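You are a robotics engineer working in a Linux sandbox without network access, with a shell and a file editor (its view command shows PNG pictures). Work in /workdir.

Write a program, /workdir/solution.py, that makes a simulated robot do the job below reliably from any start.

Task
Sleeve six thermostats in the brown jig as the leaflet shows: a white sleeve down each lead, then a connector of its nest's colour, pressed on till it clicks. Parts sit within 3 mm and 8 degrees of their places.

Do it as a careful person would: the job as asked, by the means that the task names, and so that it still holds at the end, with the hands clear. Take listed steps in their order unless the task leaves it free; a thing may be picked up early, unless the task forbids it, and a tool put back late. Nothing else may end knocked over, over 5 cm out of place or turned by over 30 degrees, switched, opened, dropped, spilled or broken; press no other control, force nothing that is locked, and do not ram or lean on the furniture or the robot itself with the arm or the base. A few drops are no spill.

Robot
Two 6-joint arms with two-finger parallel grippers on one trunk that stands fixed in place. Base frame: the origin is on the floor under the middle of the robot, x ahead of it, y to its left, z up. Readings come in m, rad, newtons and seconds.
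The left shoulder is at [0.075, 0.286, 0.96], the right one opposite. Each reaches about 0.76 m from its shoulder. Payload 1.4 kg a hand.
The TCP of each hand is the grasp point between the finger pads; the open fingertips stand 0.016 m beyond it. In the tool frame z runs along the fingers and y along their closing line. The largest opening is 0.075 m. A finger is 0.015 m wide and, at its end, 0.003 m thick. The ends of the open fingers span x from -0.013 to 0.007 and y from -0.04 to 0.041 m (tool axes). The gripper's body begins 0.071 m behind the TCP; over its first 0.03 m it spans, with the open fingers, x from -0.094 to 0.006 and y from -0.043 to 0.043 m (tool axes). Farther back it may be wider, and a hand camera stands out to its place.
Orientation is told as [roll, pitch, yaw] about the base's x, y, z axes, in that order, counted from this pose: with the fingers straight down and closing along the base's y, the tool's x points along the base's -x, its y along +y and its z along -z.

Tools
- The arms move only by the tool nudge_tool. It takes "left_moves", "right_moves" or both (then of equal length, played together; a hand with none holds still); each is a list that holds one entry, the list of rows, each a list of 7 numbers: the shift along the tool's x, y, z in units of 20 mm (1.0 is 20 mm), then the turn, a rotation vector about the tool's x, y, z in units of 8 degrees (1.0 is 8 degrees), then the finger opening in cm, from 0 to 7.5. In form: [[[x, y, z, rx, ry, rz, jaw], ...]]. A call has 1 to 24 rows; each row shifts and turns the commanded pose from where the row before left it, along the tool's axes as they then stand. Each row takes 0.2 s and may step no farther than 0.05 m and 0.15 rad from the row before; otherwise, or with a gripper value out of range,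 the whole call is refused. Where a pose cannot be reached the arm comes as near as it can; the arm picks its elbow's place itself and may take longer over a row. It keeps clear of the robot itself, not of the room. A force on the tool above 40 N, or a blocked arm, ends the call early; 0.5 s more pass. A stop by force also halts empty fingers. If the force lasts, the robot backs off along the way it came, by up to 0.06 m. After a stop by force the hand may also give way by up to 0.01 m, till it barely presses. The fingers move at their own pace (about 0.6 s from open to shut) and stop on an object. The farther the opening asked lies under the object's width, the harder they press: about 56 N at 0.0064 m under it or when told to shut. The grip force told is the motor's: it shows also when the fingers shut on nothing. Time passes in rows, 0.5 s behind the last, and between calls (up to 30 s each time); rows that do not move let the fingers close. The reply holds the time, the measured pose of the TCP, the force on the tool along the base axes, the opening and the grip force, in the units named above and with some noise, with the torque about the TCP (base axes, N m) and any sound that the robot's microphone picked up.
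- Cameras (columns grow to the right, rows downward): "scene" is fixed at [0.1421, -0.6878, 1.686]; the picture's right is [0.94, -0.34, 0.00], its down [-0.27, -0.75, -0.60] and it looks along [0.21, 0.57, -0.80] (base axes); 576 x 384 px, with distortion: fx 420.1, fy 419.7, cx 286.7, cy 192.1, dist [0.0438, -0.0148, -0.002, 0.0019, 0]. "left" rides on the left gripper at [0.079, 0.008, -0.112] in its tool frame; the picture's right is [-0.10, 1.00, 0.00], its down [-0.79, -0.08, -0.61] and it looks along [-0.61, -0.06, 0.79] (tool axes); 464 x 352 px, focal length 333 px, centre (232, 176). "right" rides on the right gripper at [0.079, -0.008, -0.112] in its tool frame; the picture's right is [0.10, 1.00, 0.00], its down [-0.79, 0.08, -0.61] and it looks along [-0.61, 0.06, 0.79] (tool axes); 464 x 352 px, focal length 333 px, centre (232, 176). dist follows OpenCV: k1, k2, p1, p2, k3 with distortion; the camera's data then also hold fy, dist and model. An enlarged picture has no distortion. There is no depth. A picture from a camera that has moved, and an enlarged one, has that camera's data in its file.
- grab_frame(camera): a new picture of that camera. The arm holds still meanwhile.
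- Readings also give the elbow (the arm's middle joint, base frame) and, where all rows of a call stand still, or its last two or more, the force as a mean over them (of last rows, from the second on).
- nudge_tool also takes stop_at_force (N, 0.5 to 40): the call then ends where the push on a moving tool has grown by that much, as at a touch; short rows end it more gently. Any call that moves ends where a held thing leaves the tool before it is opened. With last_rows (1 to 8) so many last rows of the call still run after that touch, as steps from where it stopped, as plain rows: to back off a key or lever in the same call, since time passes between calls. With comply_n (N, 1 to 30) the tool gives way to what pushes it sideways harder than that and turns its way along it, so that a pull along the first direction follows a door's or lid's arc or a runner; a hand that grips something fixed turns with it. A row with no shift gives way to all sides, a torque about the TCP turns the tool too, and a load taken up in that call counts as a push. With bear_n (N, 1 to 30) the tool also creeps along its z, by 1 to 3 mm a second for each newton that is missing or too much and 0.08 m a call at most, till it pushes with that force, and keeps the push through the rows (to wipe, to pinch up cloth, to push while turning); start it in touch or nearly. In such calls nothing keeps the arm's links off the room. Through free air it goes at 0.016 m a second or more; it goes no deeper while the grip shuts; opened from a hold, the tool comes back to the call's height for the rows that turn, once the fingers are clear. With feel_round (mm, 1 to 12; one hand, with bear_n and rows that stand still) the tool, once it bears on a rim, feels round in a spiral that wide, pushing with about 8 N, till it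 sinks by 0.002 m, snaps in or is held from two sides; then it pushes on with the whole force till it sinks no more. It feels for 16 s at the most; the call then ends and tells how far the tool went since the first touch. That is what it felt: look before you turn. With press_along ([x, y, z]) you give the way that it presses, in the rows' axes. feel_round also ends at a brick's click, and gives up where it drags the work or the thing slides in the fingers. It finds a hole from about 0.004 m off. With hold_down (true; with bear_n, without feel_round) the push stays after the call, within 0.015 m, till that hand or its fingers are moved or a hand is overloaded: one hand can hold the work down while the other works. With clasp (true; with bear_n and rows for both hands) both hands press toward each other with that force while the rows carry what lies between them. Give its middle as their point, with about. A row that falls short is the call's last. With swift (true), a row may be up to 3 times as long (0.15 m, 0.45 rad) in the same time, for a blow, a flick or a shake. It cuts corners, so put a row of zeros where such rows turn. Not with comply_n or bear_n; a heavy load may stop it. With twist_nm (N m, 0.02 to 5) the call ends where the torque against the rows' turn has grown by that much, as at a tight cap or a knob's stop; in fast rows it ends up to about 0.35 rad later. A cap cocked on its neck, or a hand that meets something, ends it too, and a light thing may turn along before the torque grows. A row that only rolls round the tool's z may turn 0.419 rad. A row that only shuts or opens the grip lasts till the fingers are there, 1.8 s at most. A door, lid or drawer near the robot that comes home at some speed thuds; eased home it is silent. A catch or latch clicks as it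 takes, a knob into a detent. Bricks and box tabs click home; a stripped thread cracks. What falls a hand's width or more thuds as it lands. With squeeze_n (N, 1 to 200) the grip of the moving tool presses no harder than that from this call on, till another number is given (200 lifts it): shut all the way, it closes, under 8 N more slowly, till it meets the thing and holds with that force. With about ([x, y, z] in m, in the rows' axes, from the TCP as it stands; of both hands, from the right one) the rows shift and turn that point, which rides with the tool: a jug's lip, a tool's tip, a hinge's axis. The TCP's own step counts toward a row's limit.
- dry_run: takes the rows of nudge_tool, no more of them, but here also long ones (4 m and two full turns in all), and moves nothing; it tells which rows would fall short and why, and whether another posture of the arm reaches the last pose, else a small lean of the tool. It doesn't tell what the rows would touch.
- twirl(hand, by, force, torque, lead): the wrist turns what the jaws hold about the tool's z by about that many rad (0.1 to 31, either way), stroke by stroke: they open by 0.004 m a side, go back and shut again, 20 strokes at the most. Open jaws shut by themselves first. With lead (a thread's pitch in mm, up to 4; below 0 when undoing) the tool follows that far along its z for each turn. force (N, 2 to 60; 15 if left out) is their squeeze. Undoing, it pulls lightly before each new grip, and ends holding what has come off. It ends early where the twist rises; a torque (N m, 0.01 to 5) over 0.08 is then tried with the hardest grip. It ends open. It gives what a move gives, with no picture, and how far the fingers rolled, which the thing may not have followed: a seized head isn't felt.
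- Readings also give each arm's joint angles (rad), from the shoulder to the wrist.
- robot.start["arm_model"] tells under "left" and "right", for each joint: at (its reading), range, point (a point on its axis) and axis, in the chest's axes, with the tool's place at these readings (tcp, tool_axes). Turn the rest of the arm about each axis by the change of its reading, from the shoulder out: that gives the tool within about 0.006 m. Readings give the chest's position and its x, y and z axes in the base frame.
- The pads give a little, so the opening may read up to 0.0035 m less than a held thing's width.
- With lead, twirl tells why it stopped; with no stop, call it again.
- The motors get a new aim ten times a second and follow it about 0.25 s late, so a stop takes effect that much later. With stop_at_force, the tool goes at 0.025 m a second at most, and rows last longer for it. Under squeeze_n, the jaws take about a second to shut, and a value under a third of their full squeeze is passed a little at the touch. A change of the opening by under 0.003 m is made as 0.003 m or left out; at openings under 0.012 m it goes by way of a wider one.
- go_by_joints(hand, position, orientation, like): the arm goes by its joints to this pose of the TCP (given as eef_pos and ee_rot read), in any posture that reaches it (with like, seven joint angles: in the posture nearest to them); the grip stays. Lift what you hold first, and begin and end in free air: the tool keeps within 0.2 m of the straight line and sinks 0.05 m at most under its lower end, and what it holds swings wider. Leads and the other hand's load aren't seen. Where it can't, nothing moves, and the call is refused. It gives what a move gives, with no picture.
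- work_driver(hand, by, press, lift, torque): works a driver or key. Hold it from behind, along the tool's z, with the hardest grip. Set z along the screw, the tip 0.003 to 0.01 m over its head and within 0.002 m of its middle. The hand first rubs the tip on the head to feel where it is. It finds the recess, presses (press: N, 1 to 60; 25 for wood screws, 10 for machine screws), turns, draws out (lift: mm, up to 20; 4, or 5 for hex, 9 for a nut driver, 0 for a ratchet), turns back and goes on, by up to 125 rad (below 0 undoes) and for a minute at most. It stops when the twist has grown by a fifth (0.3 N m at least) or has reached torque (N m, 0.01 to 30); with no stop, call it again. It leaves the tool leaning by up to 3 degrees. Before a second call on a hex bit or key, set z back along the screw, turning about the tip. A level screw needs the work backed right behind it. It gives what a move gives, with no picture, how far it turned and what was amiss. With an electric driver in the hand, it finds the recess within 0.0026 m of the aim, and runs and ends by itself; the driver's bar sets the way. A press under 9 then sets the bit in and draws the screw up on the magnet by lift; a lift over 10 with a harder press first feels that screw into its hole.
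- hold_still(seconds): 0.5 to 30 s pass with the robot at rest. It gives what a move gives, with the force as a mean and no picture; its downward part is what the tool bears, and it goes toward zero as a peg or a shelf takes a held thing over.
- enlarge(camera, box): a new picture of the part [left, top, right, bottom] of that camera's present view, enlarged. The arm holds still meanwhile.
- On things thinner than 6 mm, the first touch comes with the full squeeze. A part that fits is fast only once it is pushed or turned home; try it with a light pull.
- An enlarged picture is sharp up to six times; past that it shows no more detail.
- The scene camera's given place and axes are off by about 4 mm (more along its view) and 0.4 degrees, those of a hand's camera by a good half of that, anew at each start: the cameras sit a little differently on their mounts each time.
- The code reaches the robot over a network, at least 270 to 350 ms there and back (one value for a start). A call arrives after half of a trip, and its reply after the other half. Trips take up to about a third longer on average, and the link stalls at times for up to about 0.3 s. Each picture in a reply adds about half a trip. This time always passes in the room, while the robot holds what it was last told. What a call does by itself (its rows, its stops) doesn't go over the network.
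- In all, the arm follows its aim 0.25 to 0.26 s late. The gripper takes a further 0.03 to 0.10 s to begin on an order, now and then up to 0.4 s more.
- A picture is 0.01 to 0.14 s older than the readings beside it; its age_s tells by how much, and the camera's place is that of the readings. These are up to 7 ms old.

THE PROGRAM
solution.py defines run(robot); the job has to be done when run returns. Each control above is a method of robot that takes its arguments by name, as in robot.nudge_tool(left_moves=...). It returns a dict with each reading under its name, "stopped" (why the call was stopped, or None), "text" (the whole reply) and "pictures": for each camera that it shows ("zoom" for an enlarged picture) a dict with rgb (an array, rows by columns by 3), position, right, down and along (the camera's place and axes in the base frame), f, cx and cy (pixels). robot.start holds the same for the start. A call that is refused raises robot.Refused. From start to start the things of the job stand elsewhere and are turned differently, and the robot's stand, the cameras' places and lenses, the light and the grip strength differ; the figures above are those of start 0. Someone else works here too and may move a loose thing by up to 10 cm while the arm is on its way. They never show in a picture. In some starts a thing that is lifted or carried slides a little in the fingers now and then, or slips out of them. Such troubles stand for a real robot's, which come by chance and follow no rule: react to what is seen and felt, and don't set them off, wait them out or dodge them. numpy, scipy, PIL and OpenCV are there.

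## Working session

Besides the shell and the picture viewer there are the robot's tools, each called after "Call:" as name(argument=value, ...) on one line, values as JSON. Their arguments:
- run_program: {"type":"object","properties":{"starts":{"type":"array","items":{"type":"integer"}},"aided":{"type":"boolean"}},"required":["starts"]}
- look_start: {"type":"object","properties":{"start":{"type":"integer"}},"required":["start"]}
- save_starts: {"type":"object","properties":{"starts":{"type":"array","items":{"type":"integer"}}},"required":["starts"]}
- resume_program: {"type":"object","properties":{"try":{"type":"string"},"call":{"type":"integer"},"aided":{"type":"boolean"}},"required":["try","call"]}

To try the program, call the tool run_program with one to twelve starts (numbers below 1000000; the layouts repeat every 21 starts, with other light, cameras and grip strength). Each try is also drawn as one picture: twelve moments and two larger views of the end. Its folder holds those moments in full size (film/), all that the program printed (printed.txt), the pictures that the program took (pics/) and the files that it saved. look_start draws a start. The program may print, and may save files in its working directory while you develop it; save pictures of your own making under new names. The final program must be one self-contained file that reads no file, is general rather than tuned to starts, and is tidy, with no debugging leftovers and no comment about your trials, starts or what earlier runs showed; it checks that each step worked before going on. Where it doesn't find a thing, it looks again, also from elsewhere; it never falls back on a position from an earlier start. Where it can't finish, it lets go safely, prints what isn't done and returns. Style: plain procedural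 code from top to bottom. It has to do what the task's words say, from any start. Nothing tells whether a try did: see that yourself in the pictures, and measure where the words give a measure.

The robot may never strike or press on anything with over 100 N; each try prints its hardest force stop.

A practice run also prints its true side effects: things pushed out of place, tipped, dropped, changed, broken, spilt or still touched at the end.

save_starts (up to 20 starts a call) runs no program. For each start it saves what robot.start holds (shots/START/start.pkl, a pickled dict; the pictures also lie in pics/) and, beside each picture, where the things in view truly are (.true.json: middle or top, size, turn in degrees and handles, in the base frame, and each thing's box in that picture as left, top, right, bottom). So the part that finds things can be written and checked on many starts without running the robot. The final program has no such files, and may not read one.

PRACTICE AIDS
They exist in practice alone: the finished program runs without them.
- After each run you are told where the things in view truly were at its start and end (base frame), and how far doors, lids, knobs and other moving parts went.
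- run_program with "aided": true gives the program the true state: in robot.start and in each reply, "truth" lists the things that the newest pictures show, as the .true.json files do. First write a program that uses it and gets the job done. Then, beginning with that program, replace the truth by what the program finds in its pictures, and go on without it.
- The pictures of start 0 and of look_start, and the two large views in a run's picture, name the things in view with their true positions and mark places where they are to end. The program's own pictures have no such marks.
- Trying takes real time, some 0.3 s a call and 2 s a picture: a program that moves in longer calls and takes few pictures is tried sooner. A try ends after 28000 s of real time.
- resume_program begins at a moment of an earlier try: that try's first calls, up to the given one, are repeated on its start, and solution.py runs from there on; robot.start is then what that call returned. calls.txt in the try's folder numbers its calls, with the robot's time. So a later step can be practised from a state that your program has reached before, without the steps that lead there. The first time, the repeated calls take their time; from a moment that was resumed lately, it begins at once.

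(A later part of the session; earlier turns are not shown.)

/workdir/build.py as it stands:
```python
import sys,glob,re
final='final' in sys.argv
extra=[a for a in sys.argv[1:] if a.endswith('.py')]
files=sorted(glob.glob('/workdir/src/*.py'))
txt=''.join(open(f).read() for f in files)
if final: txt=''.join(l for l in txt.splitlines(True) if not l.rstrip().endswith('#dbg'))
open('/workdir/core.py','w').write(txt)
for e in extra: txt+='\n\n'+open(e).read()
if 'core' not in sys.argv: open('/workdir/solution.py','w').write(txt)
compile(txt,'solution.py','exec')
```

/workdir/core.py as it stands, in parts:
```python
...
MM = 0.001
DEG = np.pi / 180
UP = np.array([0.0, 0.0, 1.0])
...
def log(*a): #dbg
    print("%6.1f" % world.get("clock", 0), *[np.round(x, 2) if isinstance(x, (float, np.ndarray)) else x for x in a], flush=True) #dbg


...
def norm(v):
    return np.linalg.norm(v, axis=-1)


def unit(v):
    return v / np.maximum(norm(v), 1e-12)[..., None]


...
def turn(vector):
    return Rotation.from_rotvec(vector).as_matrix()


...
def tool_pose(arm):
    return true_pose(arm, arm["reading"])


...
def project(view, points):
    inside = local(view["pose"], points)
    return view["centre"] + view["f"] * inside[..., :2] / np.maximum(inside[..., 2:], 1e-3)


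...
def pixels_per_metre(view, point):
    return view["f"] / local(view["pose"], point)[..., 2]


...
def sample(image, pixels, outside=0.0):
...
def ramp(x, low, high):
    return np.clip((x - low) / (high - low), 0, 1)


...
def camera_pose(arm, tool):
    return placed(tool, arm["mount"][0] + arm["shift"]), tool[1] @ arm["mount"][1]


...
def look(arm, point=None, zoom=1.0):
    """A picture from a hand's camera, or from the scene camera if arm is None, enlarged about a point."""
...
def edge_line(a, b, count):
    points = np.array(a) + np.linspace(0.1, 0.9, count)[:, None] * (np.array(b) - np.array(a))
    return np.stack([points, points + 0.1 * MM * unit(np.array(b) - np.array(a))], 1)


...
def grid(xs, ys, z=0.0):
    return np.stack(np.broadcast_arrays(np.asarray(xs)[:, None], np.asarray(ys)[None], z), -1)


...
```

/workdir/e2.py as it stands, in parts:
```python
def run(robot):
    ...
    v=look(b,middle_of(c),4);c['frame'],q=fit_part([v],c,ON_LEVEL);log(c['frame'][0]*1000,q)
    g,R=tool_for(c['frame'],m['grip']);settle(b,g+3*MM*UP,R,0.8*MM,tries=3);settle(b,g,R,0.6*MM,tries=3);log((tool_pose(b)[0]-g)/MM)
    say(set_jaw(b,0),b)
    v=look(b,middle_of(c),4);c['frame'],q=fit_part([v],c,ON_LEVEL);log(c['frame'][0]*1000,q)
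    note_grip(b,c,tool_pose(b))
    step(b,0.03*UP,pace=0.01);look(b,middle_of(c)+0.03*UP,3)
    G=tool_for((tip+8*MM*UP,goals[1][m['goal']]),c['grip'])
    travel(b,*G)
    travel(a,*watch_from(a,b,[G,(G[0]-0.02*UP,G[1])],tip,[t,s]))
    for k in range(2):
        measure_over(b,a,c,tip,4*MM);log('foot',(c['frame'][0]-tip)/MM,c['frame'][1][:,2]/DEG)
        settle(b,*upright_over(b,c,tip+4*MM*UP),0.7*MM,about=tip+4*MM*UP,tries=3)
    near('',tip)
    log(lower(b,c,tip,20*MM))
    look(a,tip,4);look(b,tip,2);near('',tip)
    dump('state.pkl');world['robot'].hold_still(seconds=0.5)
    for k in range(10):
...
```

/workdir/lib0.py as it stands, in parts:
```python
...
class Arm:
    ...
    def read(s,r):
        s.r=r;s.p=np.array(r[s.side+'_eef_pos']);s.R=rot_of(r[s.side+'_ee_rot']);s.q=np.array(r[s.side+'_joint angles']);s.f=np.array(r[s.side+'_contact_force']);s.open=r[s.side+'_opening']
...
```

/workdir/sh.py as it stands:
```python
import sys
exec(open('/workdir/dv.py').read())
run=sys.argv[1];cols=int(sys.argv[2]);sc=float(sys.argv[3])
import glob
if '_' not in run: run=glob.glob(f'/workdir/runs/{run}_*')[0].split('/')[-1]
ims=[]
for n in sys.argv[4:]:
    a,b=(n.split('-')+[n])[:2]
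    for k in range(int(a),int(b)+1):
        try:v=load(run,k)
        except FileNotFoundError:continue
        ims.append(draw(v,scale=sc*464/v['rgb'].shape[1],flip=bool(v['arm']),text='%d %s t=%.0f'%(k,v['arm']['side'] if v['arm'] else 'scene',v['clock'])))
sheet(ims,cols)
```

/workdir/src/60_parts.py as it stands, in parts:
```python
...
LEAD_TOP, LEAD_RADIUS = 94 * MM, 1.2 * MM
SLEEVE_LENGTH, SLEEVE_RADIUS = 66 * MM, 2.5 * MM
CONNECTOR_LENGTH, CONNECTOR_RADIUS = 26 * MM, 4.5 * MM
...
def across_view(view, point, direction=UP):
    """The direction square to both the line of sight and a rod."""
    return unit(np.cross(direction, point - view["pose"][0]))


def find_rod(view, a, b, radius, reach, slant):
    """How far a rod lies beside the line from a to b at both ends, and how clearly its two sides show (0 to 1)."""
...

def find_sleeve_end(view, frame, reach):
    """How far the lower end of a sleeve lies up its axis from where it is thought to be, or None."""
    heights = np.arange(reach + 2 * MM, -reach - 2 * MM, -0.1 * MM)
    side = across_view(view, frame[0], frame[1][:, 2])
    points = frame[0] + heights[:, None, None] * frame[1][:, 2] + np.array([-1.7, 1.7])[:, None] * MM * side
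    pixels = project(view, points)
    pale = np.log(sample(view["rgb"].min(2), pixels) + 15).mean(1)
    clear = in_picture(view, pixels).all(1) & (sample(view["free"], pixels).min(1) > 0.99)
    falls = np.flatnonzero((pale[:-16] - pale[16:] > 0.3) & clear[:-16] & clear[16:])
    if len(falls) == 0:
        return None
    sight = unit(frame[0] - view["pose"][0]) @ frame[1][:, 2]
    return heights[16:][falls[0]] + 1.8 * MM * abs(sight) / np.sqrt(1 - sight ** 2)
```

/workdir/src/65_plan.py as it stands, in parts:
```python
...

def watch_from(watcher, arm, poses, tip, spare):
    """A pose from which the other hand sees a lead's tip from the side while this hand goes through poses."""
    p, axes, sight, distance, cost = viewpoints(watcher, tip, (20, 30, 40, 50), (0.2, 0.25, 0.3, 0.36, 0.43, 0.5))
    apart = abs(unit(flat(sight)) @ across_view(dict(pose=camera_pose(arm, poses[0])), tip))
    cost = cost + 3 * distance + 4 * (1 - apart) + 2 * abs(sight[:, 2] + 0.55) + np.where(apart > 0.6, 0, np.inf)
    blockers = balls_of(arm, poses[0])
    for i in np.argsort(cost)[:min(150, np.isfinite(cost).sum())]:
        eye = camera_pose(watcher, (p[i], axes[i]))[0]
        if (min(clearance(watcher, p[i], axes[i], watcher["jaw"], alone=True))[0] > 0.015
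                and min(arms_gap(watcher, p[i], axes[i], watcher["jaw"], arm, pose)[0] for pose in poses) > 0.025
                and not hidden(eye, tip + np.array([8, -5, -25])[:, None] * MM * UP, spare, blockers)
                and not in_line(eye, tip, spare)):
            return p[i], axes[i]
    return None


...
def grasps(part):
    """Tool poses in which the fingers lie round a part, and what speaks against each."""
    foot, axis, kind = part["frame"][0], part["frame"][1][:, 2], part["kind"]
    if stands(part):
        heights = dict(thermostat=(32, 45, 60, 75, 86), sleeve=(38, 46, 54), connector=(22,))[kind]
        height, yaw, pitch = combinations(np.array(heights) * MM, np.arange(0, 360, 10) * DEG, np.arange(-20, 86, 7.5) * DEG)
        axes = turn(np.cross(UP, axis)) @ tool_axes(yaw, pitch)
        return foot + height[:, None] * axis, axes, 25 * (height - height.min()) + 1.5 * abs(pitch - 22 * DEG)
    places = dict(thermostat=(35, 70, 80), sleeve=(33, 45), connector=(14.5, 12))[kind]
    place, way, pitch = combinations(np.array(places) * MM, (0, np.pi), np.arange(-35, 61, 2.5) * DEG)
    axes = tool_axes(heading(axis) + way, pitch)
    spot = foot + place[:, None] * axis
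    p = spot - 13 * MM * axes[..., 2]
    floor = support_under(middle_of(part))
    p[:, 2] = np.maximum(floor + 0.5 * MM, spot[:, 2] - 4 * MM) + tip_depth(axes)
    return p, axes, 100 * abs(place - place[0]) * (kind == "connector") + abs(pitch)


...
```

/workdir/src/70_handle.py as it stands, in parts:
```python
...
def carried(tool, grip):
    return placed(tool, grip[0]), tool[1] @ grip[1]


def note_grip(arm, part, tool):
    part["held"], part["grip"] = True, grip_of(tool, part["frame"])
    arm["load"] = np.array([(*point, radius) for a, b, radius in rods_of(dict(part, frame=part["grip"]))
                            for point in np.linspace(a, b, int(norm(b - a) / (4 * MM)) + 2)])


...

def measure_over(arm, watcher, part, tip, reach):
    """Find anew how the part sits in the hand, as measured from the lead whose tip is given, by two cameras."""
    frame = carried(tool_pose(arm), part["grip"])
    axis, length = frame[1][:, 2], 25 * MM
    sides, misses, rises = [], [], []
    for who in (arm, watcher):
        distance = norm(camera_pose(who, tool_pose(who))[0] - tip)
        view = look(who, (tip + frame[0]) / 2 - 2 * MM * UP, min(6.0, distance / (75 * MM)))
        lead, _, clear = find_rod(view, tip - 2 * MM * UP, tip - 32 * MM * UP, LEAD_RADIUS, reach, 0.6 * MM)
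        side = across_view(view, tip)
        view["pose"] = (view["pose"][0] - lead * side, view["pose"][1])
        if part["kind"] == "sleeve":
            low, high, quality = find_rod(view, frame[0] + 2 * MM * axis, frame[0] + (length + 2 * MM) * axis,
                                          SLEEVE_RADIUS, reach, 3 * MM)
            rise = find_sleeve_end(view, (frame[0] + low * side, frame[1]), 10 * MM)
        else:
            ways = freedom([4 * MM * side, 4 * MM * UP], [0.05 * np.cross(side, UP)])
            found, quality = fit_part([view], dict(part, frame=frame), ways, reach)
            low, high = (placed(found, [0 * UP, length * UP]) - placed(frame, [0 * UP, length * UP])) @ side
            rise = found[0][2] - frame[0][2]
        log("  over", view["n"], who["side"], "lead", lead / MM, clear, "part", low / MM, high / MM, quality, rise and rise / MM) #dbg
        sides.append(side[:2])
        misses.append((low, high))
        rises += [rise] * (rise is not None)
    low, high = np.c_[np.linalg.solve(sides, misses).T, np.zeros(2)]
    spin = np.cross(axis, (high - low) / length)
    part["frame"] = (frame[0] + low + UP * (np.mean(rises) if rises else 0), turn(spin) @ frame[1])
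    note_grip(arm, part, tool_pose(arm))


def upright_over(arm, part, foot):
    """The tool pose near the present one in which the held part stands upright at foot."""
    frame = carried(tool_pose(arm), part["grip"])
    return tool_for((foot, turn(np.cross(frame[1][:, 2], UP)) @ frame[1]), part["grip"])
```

```bash
cd /workdir && head -32 runs/017_start5/printed.txt | cut -c1-330; python3 sh.py 017 4 0.9 32-44
```

```text
 187.3 [ 366.65 -210.67  745.  ] 0.94
 187.3 right (array([ 0.01, -0.  ,  0.01]), array([[-0.09,  0.  , -1.  ],
       [ 0.  ,  1.  ,  0.  ],
       [ 1.  ,  0.  , -0.09]])) 0.02 0.09
 187.3 pitch -5.0
 193.6 [ 367.27 -211.58  745.  ] 0.97
 201.6 [-0.77  0.91  0.24]
 202.9 None tcp [ 372.17 -225.83  757.64] F [-0.1 -0.4  5. ] open 7.9 58.1 lag [ 0.67 -0.12 -2.18] []
 202.9 [ 370.07 -210.31  745.  ] 0.93
 217.6   over 36 right lead 1.52 0.53 part -1.3 6.08 0.71 2.66
 217.6   over 37 left lead 1.31 0.65 part -1.86 0.82 0.31 -6.48
 217.6 foot [-2.09 -2.02  7.03] [ 6.75 17.01 54.29]
 223.0   over 38 right lead -0.96 0.53 part 0.72 0.47 0.73 5.4
 223.0   over 39 left lead 1.45 0.63 part 0.51 1.36 0.41 -3.08
 223.0 foot [0.25 1.26 5.48] [ 1.98 -0.09 57.26]
 227.9 short sleeve [0.485, 0.02, 0.791] yaw -82.0 tilt 0 z [0.758, 0.824] d thermostat [0.485, 0.02, 0.796] yaw -90.0 tilt 0 z [0.749, 0.843] ed connector [0.486, 0.016, 0.861] yaw 175.0 tilt 16 z [0.846, 0.875]
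 229.7    lower [0.8  0.1  3.35] 1.33 [-1.  -1.5  2.1]
 231.0    lower [ 0.37 -0.45  2.57] 2.03 [-0.3  0.   1.3]
 232.2    lower [0.07 0.32 1.13] 2.13 [-0.1 -0.7  0.4]
 233.5    lower [0.31 0.03 0.71] 3.23 [-1.  -1.5  2.4]
 234.7    lower [ 0.22  0.08 -0.81] 3.23 [-1.2 -1.3  4.5]
 236.0    lower [ 0.52  0.35 -1.49] 4.03 [0.7 0.5 6.4]
 237.2    lower [ 0.46  0.28 -1.91] 5.13 [0.7 0.8 9.1]
 237.2 True
 237.2 short sleeve [0.485, 0.021, 0.791] yaw -82.0 tilt 0 z [0.758, 0.824] d thermostat [0.485, 0.02, 0.796] yaw -90.0 tilt 0 z [0.749, 0.843] ed connector [0.487, 0.016, 0.856] yaw 175.0 tilt 16 z [0.842, 0.87]
 241.1 None tcp [468.48  17.4  855.67] F [0.1 0.8 8.6] open 7.9 58.2 lag [-1.95 -1.93 -7.69] ['right hand out of reach, approached as far as the arm can: row 1 (row 1: joint 4 at its end (1 is at the shoulder); short by 0.004 m and 0.017 rad)']
 241.1 [ 0.52  0.31 -1.91] [ 0.53 -0.15 57.29]
 242.4 None tcp [468.59  17.87 855.78] F [ 0.1 -0.2  6.1] open 7.9 58.2 lag [ -2.07  -2.97 -10.34] []
 242.4 [ 0.64  0.92 -1.77] [ 0.51 -0.67 57.29]
 243.6 None tcp [469.51  18.89 855.08] F [ 1.   1.  12.1] open 7.9 58.2 lag [ -3.86  -3.74 -12.18] []
 243.6 [ 1.58  1.91 -2.45] [ 0.41 -0.54 57.29]
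 244.7 None tcp [469.33  19.13 855.08] F [ 0.6  0.1 12.2] open 7.9 58.2 lag [ -4.7   -4.63 -14.72] ['right hand out of reach, approached as far as the arm can: row 1 (row 1: joint 4 at its end (1 is at the shoulder); short by 0.005 m and 0.017 rad)']
```

View /workdir/pics/a.png

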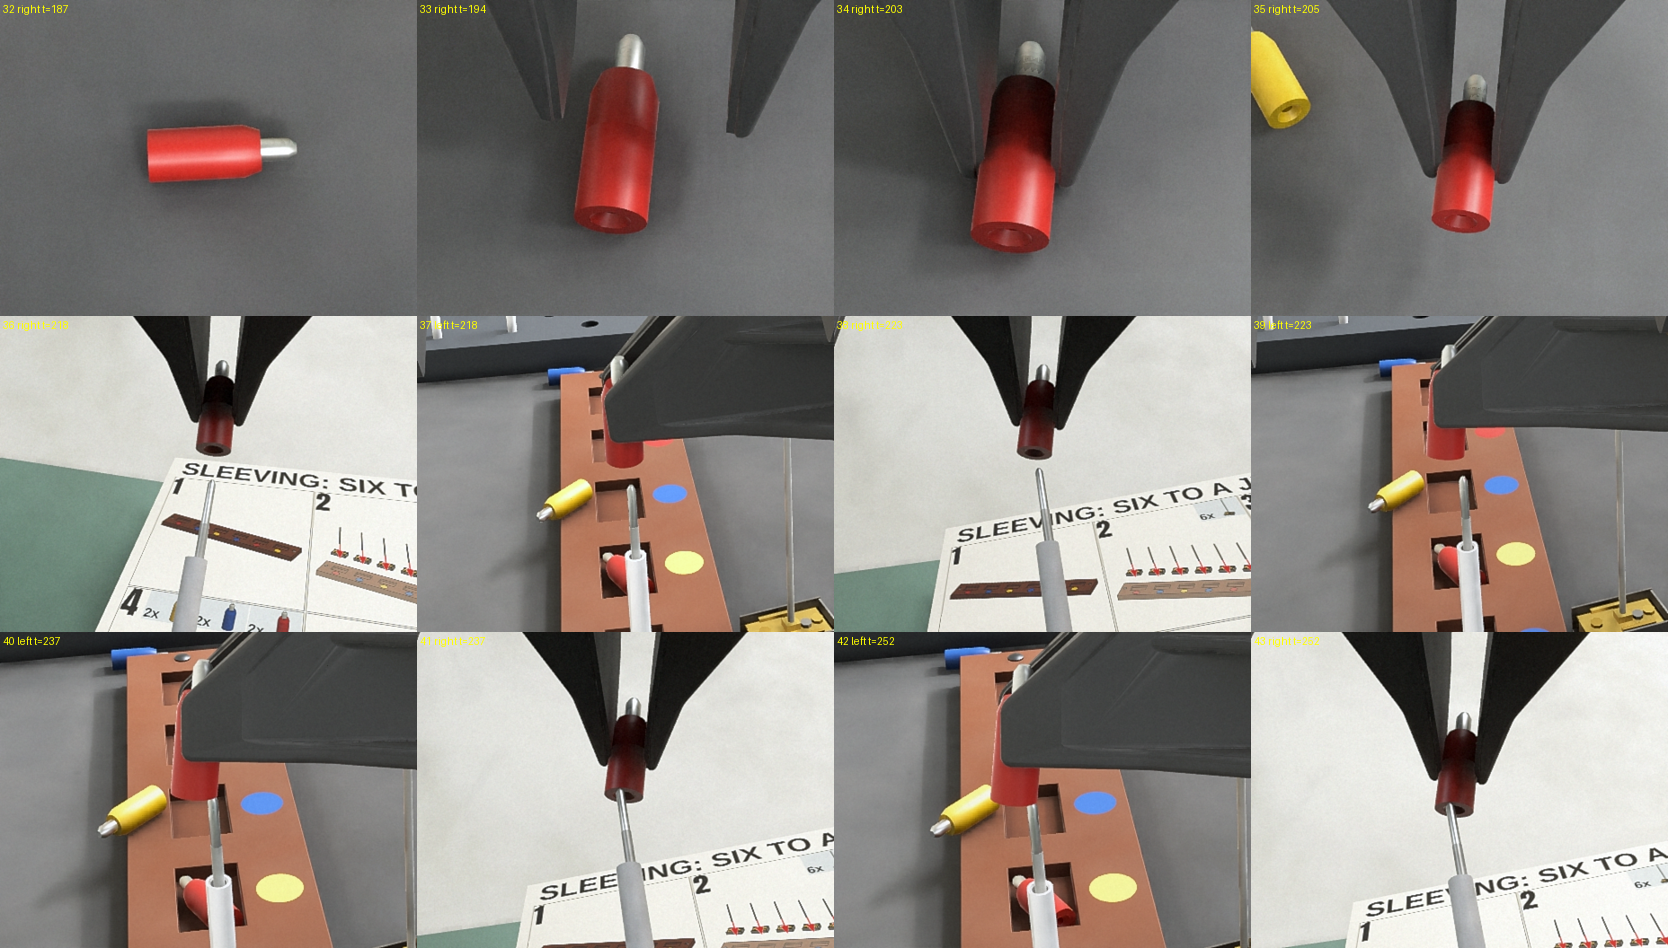

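```bash
cd /workdir && python3 - <<'EOF'
p='/workdir/src/60_parts.py';s=open(p).read()
s=s[:s.index('def find_sleeve_end')]+'''def find_end(view, frame, radius, length, reach):
    """How far the lower end of a round part lies beside and above where it is thought to be, and how clearly it shows."""
    foot, axis = frame[0], frame[1][:, 2]
    side = across_view(view, foot, axis)
    near = np.cross(axis, side) * np.sign(np.cross(axis, side) @ (view["pose"][0] - foot))
    underside = (view["pose"][0] - foot) @ axis < -0.1 * norm(view["pose"][0] - foot)
    angles = np.linspace(-1.3, 1.3, 16)[:, None, None] + np.array([0, 0.01])[:, None]
    arcs = [foot + radius * (np.sin(angles) * side + way * np.cos(angles) * near) for way in ((1, -1) if underside else (1,))]
    flanks = [edge_line(foot + way * radius * side, foot + way * radius * side + reaching * axis, 10)
              for reaching in (length, -4 * MM) for way in (-1, 1)]
    weights = np.r_[np.full(16 * len(arcs), 0.5 / 16 / len(arcs)), np.full(20, 0.5 / 20), np.full(20, -0.15 / 20)]
    pixels = project(view, np.vstack(arcs + flanks))
    along = unit(pixels[:, 1] - pixels[:, 0])
    steps = project(view, foot + MM * np.array([side, axis])) - project(view, foot)
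    beside, above = (np.arange(-r, r + 1e-9, 0.15 * MM) for r in reach)
    shifts = grid(beside, above)[..., :2] / MM @ steps
    blur = max(0.8, 0.12 * MM * pixels_per_metre(view, foot))
    image = np.log(view["rgb"] + 15)
    slopes = [ndimage.gaussian_filter(image, (blur, blur, 0), order=order) * blur for order in ((0, 1, 0), (1, 0, 0))]
    score = 0
    for pixel, way, weight in zip(pixels[:, 0], along, weights):
        slope = norm(sample(slopes[0], pixel + shifts) * way[1] - sample(slopes[1], pixel + shifts) * way[0])
        score = score + weight * slope / (slope + 0.04)
    i, j = np.unravel_index(score.argmax(), score.shape)
    peak = ramp(score, score.max() - 0.04, score.max()) * (norm(grid(beside - beside[i], above - above[j])) < 0.5 * MM)
    return peak.sum(1) @ beside / peak.sum(), peak.sum(0) @ above / peak.sum(), score.max()
'''
open(p,'w').write(s)
p='/workdir/src/70_handle.py';s=open(p).read()
a=s.index('def measure_over');b=s.index('def upright_over')
s=s[:a]+'''def measure_over(arm, watcher, part, tip, reach):
    """Find anew how the part sits in the hand, as measured from the lead whose tip is given, by two cameras."""
    frame = carried(tool_pose(arm), part["grip"])
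    axis, length = frame[1][:, 2], 22 * MM
    sleeve = part["kind"] == "sleeve"
    ways, misses, leans = [], [], []
    for who in (arm, watcher):
        distance = norm(camera_pose(who, tool_pose(who))[0] - tip)
        view = look(who, (tip + frame[0]) / 2 - 2 * MM * UP, min(6.0, distance / (75 * MM)))
        lead, _, clear = find_rod(view, tip - 2 * MM * UP, tip - (32 if sleeve else 17) * MM * UP, LEAD_RADIUS, 4 * MM, 0.3 * MM)
        side = across_view(view, tip)
        view["pose"] = (view["pose"][0] - lead * side, view["pose"][1])
        beside, above, quality = find_end(view, frame, SLEEVE_RADIUS if sleeve else CONNECTOR_RADIUS, (10 if sleeve else 5) * MM,
                                          (reach, 2 * reach))
        lean = 0
        if sleeve:
            foot = frame[0] + beside * side + above * axis
            low, high, _ = find_rod(view, foot, foot + length * axis, SLEEVE_RADIUS, 1.5 * MM, 3 * MM)
            beside, lean = beside + low, (high - low) / length
        log("  over", view["n"], who["side"], "lead", lead / MM, clear, "part", beside / MM, above / MM, lean / DEG, quality) #dbg
        upward = np.cross(unit(tip - view["pose"][0]), side)
        ways += [side, 0.1 * upward]
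        misses += [beside, 0.1 * above * (upward @ axis)]
        leans += [lean, 0]
    shift = np.linalg.lstsq(ways, misses, rcond=None)[0]
    spin = np.cross(axis, np.linalg.lstsq(ways, leans, rcond=None)[0])
    part["frame"] = (frame[0] + shift, turn(spin) @ frame[1])
    note_grip(arm, part, tool_pose(arm))


'''+s[b:]
open(p,'w').write(s)
p='/workdir/src/65_plan.py';s=open(p).read()
s=s.replace('(20, 30, 40, 50), (0.2,','(5, 12, 20, 30, 40), (0.2,').replace('2 * abs(sight[:, 2] + 0.55)','4 * abs(sight[:, 2] + np.sin(elevation))').replace('def watch_from(watcher, arm, poses, tip, spare):','def watch_from(watcher, arm, poses, tip, spare, elevation):')
s=s.replace('return p, axes, 100 * abs(place - place[0]) * (kind == "connector") + abs(pitch)','return p, axes, 100 * abs(place - place[0]) * (kind == "connector") + abs(pitch + 15 * DEG)')
s=s.replace('connector=(14.5, 12)','connector=(15.5, 12)')
open(p,'w').write(s)
p='/workdir/e2.py';s=open(p).read()
s=s.replace("tip,[t,s]))","tip,[t,s],12*DEG))")
open(p,'w').write(s)
EOF
python3 build.py x0.py e2.py
```

```text
(no output)
```

Call:
resume_program(try="runs/016_start5", call=120, aided=true)

```text
start 5: the program ran to its end; ended at 263 s after 60 calls; force stops 0; side effects: sl tip4 is still touched; picture: runs/018_start5/film.png
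truly, at the start (base frame, m): stiff-lead thermostat middle [0.478, 0.196, 0.787], turned 160.0 degrees; short sleeve middle [0.537, -0.313, 0.777], turned -90.0 degrees; stiff-lead thermostat middle [0.632, 0.037, 0.787], turned 178.0 degrees; short sleeve middle [0.537, -0.355, 0.777], turned -90.0 degrees; stiff-lead thermostat middle [0.585, 0.182, 0.787], turned 124.0 degrees; short sleeve middle [0.537, -0.397, 0.777], turned -90.0 degrees; stiff-lead thermostat middle [0.432, -0.044, 0.787], turned -168.0 degrees; short sleeve middle [0.581, -0.313, 0.777], turned -90.0 degrees; stiff-lead thermostat middle [0.692, 0.234, 0.787], turned -1.0 degrees; short sleeve middle [0.581, -0.355, 0.777], turned -90.0 degrees; stiff-lead thermostat middle [0.402, 0.019, 0.787], turned -120.0 degrees; short sleeve middle [0.581, -0.397, 0.777], turned -90.0 degrees; red connector middle [0.486, -0.074, 0.753], turned -153.0 degrees; blue connector middle [0.369, -0.328, 0.745], turned 162.0 degrees; yellow connector middle [0.508, -0.117, 0.759], turned 48.0 degrees; blue connector middle [0.503, -0.274, 0.745], turned 178.0 degrees
truly, at the end (base frame, m): stiff-lead thermostat middle [0.478, 0.196, 0.787], turned 160.0 degrees; short sleeve middle [0.537, -0.313, 0.777], turned -90.0 degrees; stiff-lead thermostat middle [0.632, 0.037, 0.787], turned 178.0 degrees; short sleeve middle [0.537, -0.355, 0.777], turned -90.0 degrees; stiff-lead thermostat middle [0.585, 0.182, 0.787], turned 124.0 degrees; short sleeve middle [0.486, 0.021, 0.791], turned -82.0 degrees; stiff-lead thermostat middle [0.432, -0.044, 0.787], turned -168.0 degrees; short sleeve middle [0.581, -0.313, 0.777], turned -90.0 degrees; stiff-lead thermostat middle [0.692, 0.234, 0.787], turned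 -1.0 degrees; short sleeve middle [0.581, -0.355, 0.777], turned -90.0 degrees; stiff-lead thermostat middle [0.486, 0.02, 0.796], turned -91.0 degrees; short sleeve middle [0.581, -0.397, 0.777], turned -90.0 degrees; red connector middle [0.486, -0.074, 0.753], turned -153.0 degrees; blue connector middle [0.369, -0.328, 0.745], turned 162.0 degrees; yellow connector middle [0.508, -0.117, 0.759], turned 48.0 degrees; red connector middle [0.493, 0.02, 0.837], turned -180.0 degrees
 -3.17] 0.3 [-1.5 -0.7  1.8]
 236.3    lower [ 0.23 -0.43 -4.78] 0.2 [-2.4 -2.8  2.1]
 237.6    lower [ 0.22 -0.53 -5.27] 1.2 [ 0.4 -0.4  1.7]
 238.8    lower [ 0.35 -0.59 -8.59] -0.6 [-2.2 -2.8  1.2]
 240.0    lower [  0.37  -0.32 -10.01] -0.5 [-1.7 -1.2  1.7]
 241.3    lower [ 0.52 -0.39 -9.99] 1.0 [-0.7 -0.1  1.9]
 242.5    lower [  0.57  -0.11 -11.49] 1.0 [-0.5 -0.3  1.2]
 243.8    lower [  0.18  -0.21 -13.6 ] 0.4 [-0.7 -1.3  1.1]
 245.0    lower [  0.3    0.31 -14.79] 0.7 [ 0.6 -0.1  2. ]
 246.3    lower [ -0.04   0.2  -16.61] 0.4 [-1.4 -2.9  1.5]
 246.3 False
 246.3 short sleeve [0.485, 0.02, 0.791] yaw -82.0 tilt 0 z [0.758, 0.824] d thermostat [0.485, 0.02, 0.796] yaw -90.0 tilt 0 z [0.749, 0.843] ed connector [0.491, 0.019, 0.841] yaw -179.0 tilt 1 z [0.827, 0.854]
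 250.3 None tcp [471.08  20.09 845.09] F [-0.8 -3.   1.5] open 7.9 57.9 lag [ 1.28  0.53 -0.12] []
 250.3 [ -0.27  -0.12 -19.4 ] [ 0.16  0.26 57.29]
 251.8 None tcp [471.93  21.01 844.69] F [-0.3  0.3  1.9] open 7.9 57.9 lag [-0.11  0.44 -2.24] []
 251.8 [  0.75   1.02 -19.72] [-0.27 -0.35 57.29]
 253.0 None tcp [472.65  21.09 844.49] F [-2.3 -3.6  3.1] open 7.9 58.2 lag [-0.54 -0.91 -4.51] []
 253.0 [  1.6    1.16 -19.85] [-0.62 -0.59 57.29]
 254.3 None tcp [473.06  21.06 844.29] F [-0.1 -0.2  3.2] open 7.9 58.3 lag [-1.52 -1.48 -6.75] []
 254.3 [  2.07   1.08 -20.02] [-0.79 -0.57 57.29]
 255.5 None tcp [472.98  21.22 843.89] F [-1.8 -2.9  4.7] open 7.9 57.6 lag [-2.61 -1.71 -8.78] []
 255.5 [  2.04   1.32 -20.4 ] [-0.91 -0.73 57.28]
 256.8 None tcp [472.76  21.25 843.78] F [ 0.6 -0.1  4.3] open 7.9 57.7 lag [ -2.96  -2.63 -11.09] []
 256.8 [  1.86   1.35 -20.48] [-1.02 -0.73 57.28]
 258.0 None tcp [473.47  21.93 843.99] F [-0.6 -1.1  2.5] open 7.9 58.0 lag [ -4.7   -3.47 -13.69] []
 258.0 [  2.53   1.99 -20.3 ] [-0.91 -0.69 57.28]
 259.2 None tcp [473.8   21.81 843.6 ] F [-0.9 -1.6  4.1] open 7.9 57.9 lag [ -6.1   -4.24 -15.7 ] []
 259.2 [  2.82   1.83 -20.71] [-0.8  -0.73 57.29]
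 260.5 None tcp [473.27  21.16 842.9 ] F [0.5 1.  7. ] open 7.9 57.5 lag [ -6.56  -4.72 -17.43] []
 260.5 [  2.38   1.29 -21.36] [-1.04 -1.03 57.28]
 261.7 None tcp [473.29  21.46 842.9 ] F [-0.7 -0.6  5.7] open 7.9 57.9 lag [ -7.65  -5.37 -19.82] []
 261.7 [  2.31   1.54 -21.41] [-0.8  -0.88 57.28]
 261.7 short sleeve [0.486, 0.021, 0.791] yaw -82.0 tilt 2 z [0.758, 0.824] d thermostat [0.486, 0.02, 0.796] yaw -91.0 tilt 1 z [0.749, 0.843] ed connector [0.493, 0.02, 0.837] yaw -180.0 tilt 2 z [0.824, 0.851]
```

```bash
cd /workdir && ls && wc -l src/*.py x0.py e2.py && head -30 runs/018_start5/printed.txt && cat e2.py
```

```text
a1.py
a2.py
a3.py
a4.py
a5.py
base.py
build.py
cam.py
core.py
dv.py
e1.py
e2.py
e3.py
kin.py
lib0.py
mont.py
pics
runs
sh.py
shots
solution.py
src
start0
t1.py
t2.py
t3.py
t4.py
t5.py
t6.py
t7.py
t8.py
t9.py
x0.py
   36 src/00_head.py
   57 src/10_geom.py
   68 src/20_kin.py
  103 src/25_room.py
  214 src/30_move.py
  164 src/40_see.py
  151 src/50_bench.py
  198 src/60_parts.py
  171 src/65_plan.py
  112 src/70_handle.py
   68 x0.py
   31 e2.py
 1373 total
 187.3 [ 366.72 -210.47  745.  ] 0.93
 187.3 right (array([0.01, 0.  , 0.02]), array([[-0.26, -0.  , -0.97],
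       [-0.  ,  1.  , -0.  ],
       [ 0.97, -0.  , -0.26]])) 0.02 0.0
 187.3 pitch -15.0
 193.6 [ 367.26 -212.3   745.  ] 0.96
 201.7 [-0.01 -0.41  0.35]
 202.9 None tcp [ 370.95 -230.81  758.29] F [ 1.9 -1.2  3.9] open 7.9 57.8 lag [ 1.9  -0.09 -1.79] []
 202.9 [ 367.67 -211.03  745.  ] 0.89
 217.4   over 36 right lead 1.45 0.82 part -0.71 -0.33 0.0 0.8
 217.4   over 37 left lead 2.85 0.81 part -3.95 -2.89 0.0 0.88
 217.4 foot [-5.79 -1.27  6.61] [ 0.24  0.03 57.3 ]
 222.2   over 38 right lead -0.47 0.84 part 1.49 1.28 0.0 0.81
 222.2   over 39 left lead 3.03 0.83 part 0.92 -0.65 0.0 0.88
 222.2 foot [0.83 1.65 4.13] [ 0.12  0.16 57.3 ]
 227.1 short sleeve [0.485, 0.02, 0.791] yaw -82.0 tilt 0 z [0.758, 0.824] d thermostat [0.485, 0.02, 0.796] yaw -90.0 tilt 0 z [0.749, 0.843]
 228.8    lower [ 0.29 -0.18  3.12] -0.9 [ 0.4  1.  -0.3]
 230.1    lower [0.45 0.46 2.83] 0.3 [-0.6 -0.8  1.5]
 231.3    lower [0.39 0.18 1.64] 0.6 [-0.2 -0.3  1.7]
 232.6    lower [ 0.04 -0.31 -0.07] 0.4 [-1.8 -1.2  2.3]
 233.8    lower [-0.09 -0.34 -1.18] 0.8 [-2.7 -0.6  1.8]
 235.1    lower [ 0.18 -0.35 -3.17] 0.3 [-1.5 -0.7  1.8]
 236.3    lower [ 0.23 -0.43 -4.78] 0.2 [-2.4 -2.8  2.1]
 237.6    lower [ 0.22 -0.53 -5.27] 1.2 [ 0.4 -0.4  1.7]
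 238.8    lower [ 0.35 -0.59 -8.59] -0.6 [-2.2 -2.8  1.2]
 240.0    lower [  0.37  -0.32 -10.01] -0.5 [-1.7 -1.2  1.7]
 241.3    lower [ 0.52 -0.39 -9.99] 1.0 [-0.7 -0.1  1.9]
 242.5    lower [  0.57  -0.11 -11.49] 1.0 [-0.5 -0.3  1.2]
 243.8    lower [  0.18  -0.21 -13.6 ] 0.4 [-0.7 -1.3  1.1]
 245.0    lower [  0.3    0.31 -14.79] 0.7 [ 0.6 -0.1  2. ]
def run(robot):
    restore(robot,'/workdir/runs/016_start5/state.pkl','/workdir/runs/009_start5/start.pkl')
    t=world['parts'][5];s=world['parts'][8];c=world['parts'][16]
    tip=t['frame'][0]+LEAD_TOP*UP
    goals=upright_goals(tip-10*MM*UP)
    b=arms['right'];b['jaw']=0.05
    travel(b,*view_for(b,middle_of(c),[c])[1]);v=look(b,middle_of(c),5);c['frame'],q=fit_part([v],c,ON_LEVEL,5*MM);log(c['frame'][0]*1000,q)
    m=choose_move(c,goals,0.02,spare=[t,s]);log(m['arm']['side'],m['grip'],m['opening'],m['cost'])
    b=m['arm'];a=other_arm(b);b['jaw']=m['opening'];g,R=tool_for(c['frame'],m['grip']);log('pitch',pitch_of(R)/DEG)
    travel(b,g+0.012*UP,R)
    v=look(b,middle_of(c),4);c['frame'],q=fit_part([v],c,ON_LEVEL);log(c['frame'][0]*1000,q)
    g,R=tool_for(c['frame'],m['grip']);settle(b,g+3*MM*UP,R,0.8*MM,tries=3);settle(b,g,R,0.6*MM,tries=3);log((tool_pose(b)[0]-g)/MM)
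    say(set_jaw(b,0),b)
    v=look(b,middle_of(c),4);c['frame'],q=fit_part([v],c,ON_LEVEL);log(c['frame'][0]*1000,q)
    note_grip(b,c,tool_pose(b))
    step(b,0.03*UP,pace=0.01);look(b,middle_of(c)+0.03*UP,3)
    G=tool_for((tip+8*MM*UP,goals[1][m['goal']]),c['grip'])
    travel(b,*G)
    travel(a,*watch_from(a,b,[G,(G[0]-0.02*UP,G[1])],tip,[t,s],12*DEG))
    for k in range(2):
        measure_over(b,a,c,tip,4*MM);log('foot',(c['frame'][0]-tip)/MM,c['frame'][1][:,2]/DEG)
        settle(b,*upright_over(b,c,tip+4*MM*UP),0.7*MM,about=tip+4*MM*UP,tries=3)
    near('',tip)
    log(lower(b,c,tip,20*MM))
    look(a,tip,4);look(b,tip,2);near('',tip)
    dump('state.pkl');world['robot'].hold_still(seconds=0.5)
    for k in range(10):
        foot=carried(tool_pose(b),c['grip'])
        r=step(b,0.5*flat(tip-foot[0])-2.5*MM*UP,0.5*np.cross(foot[1][:,2],UP),foot[0],rest=1);say(r,b);foot=carried(tool_pose(b),c['grip']);log((foot[0]-tip)/MM,foot[1][:,2]/DEG)
        if r['stopped'] or 'click' in r['text']:break
    look(a,tip,4);look(b,tip,2);near('',tip)
```

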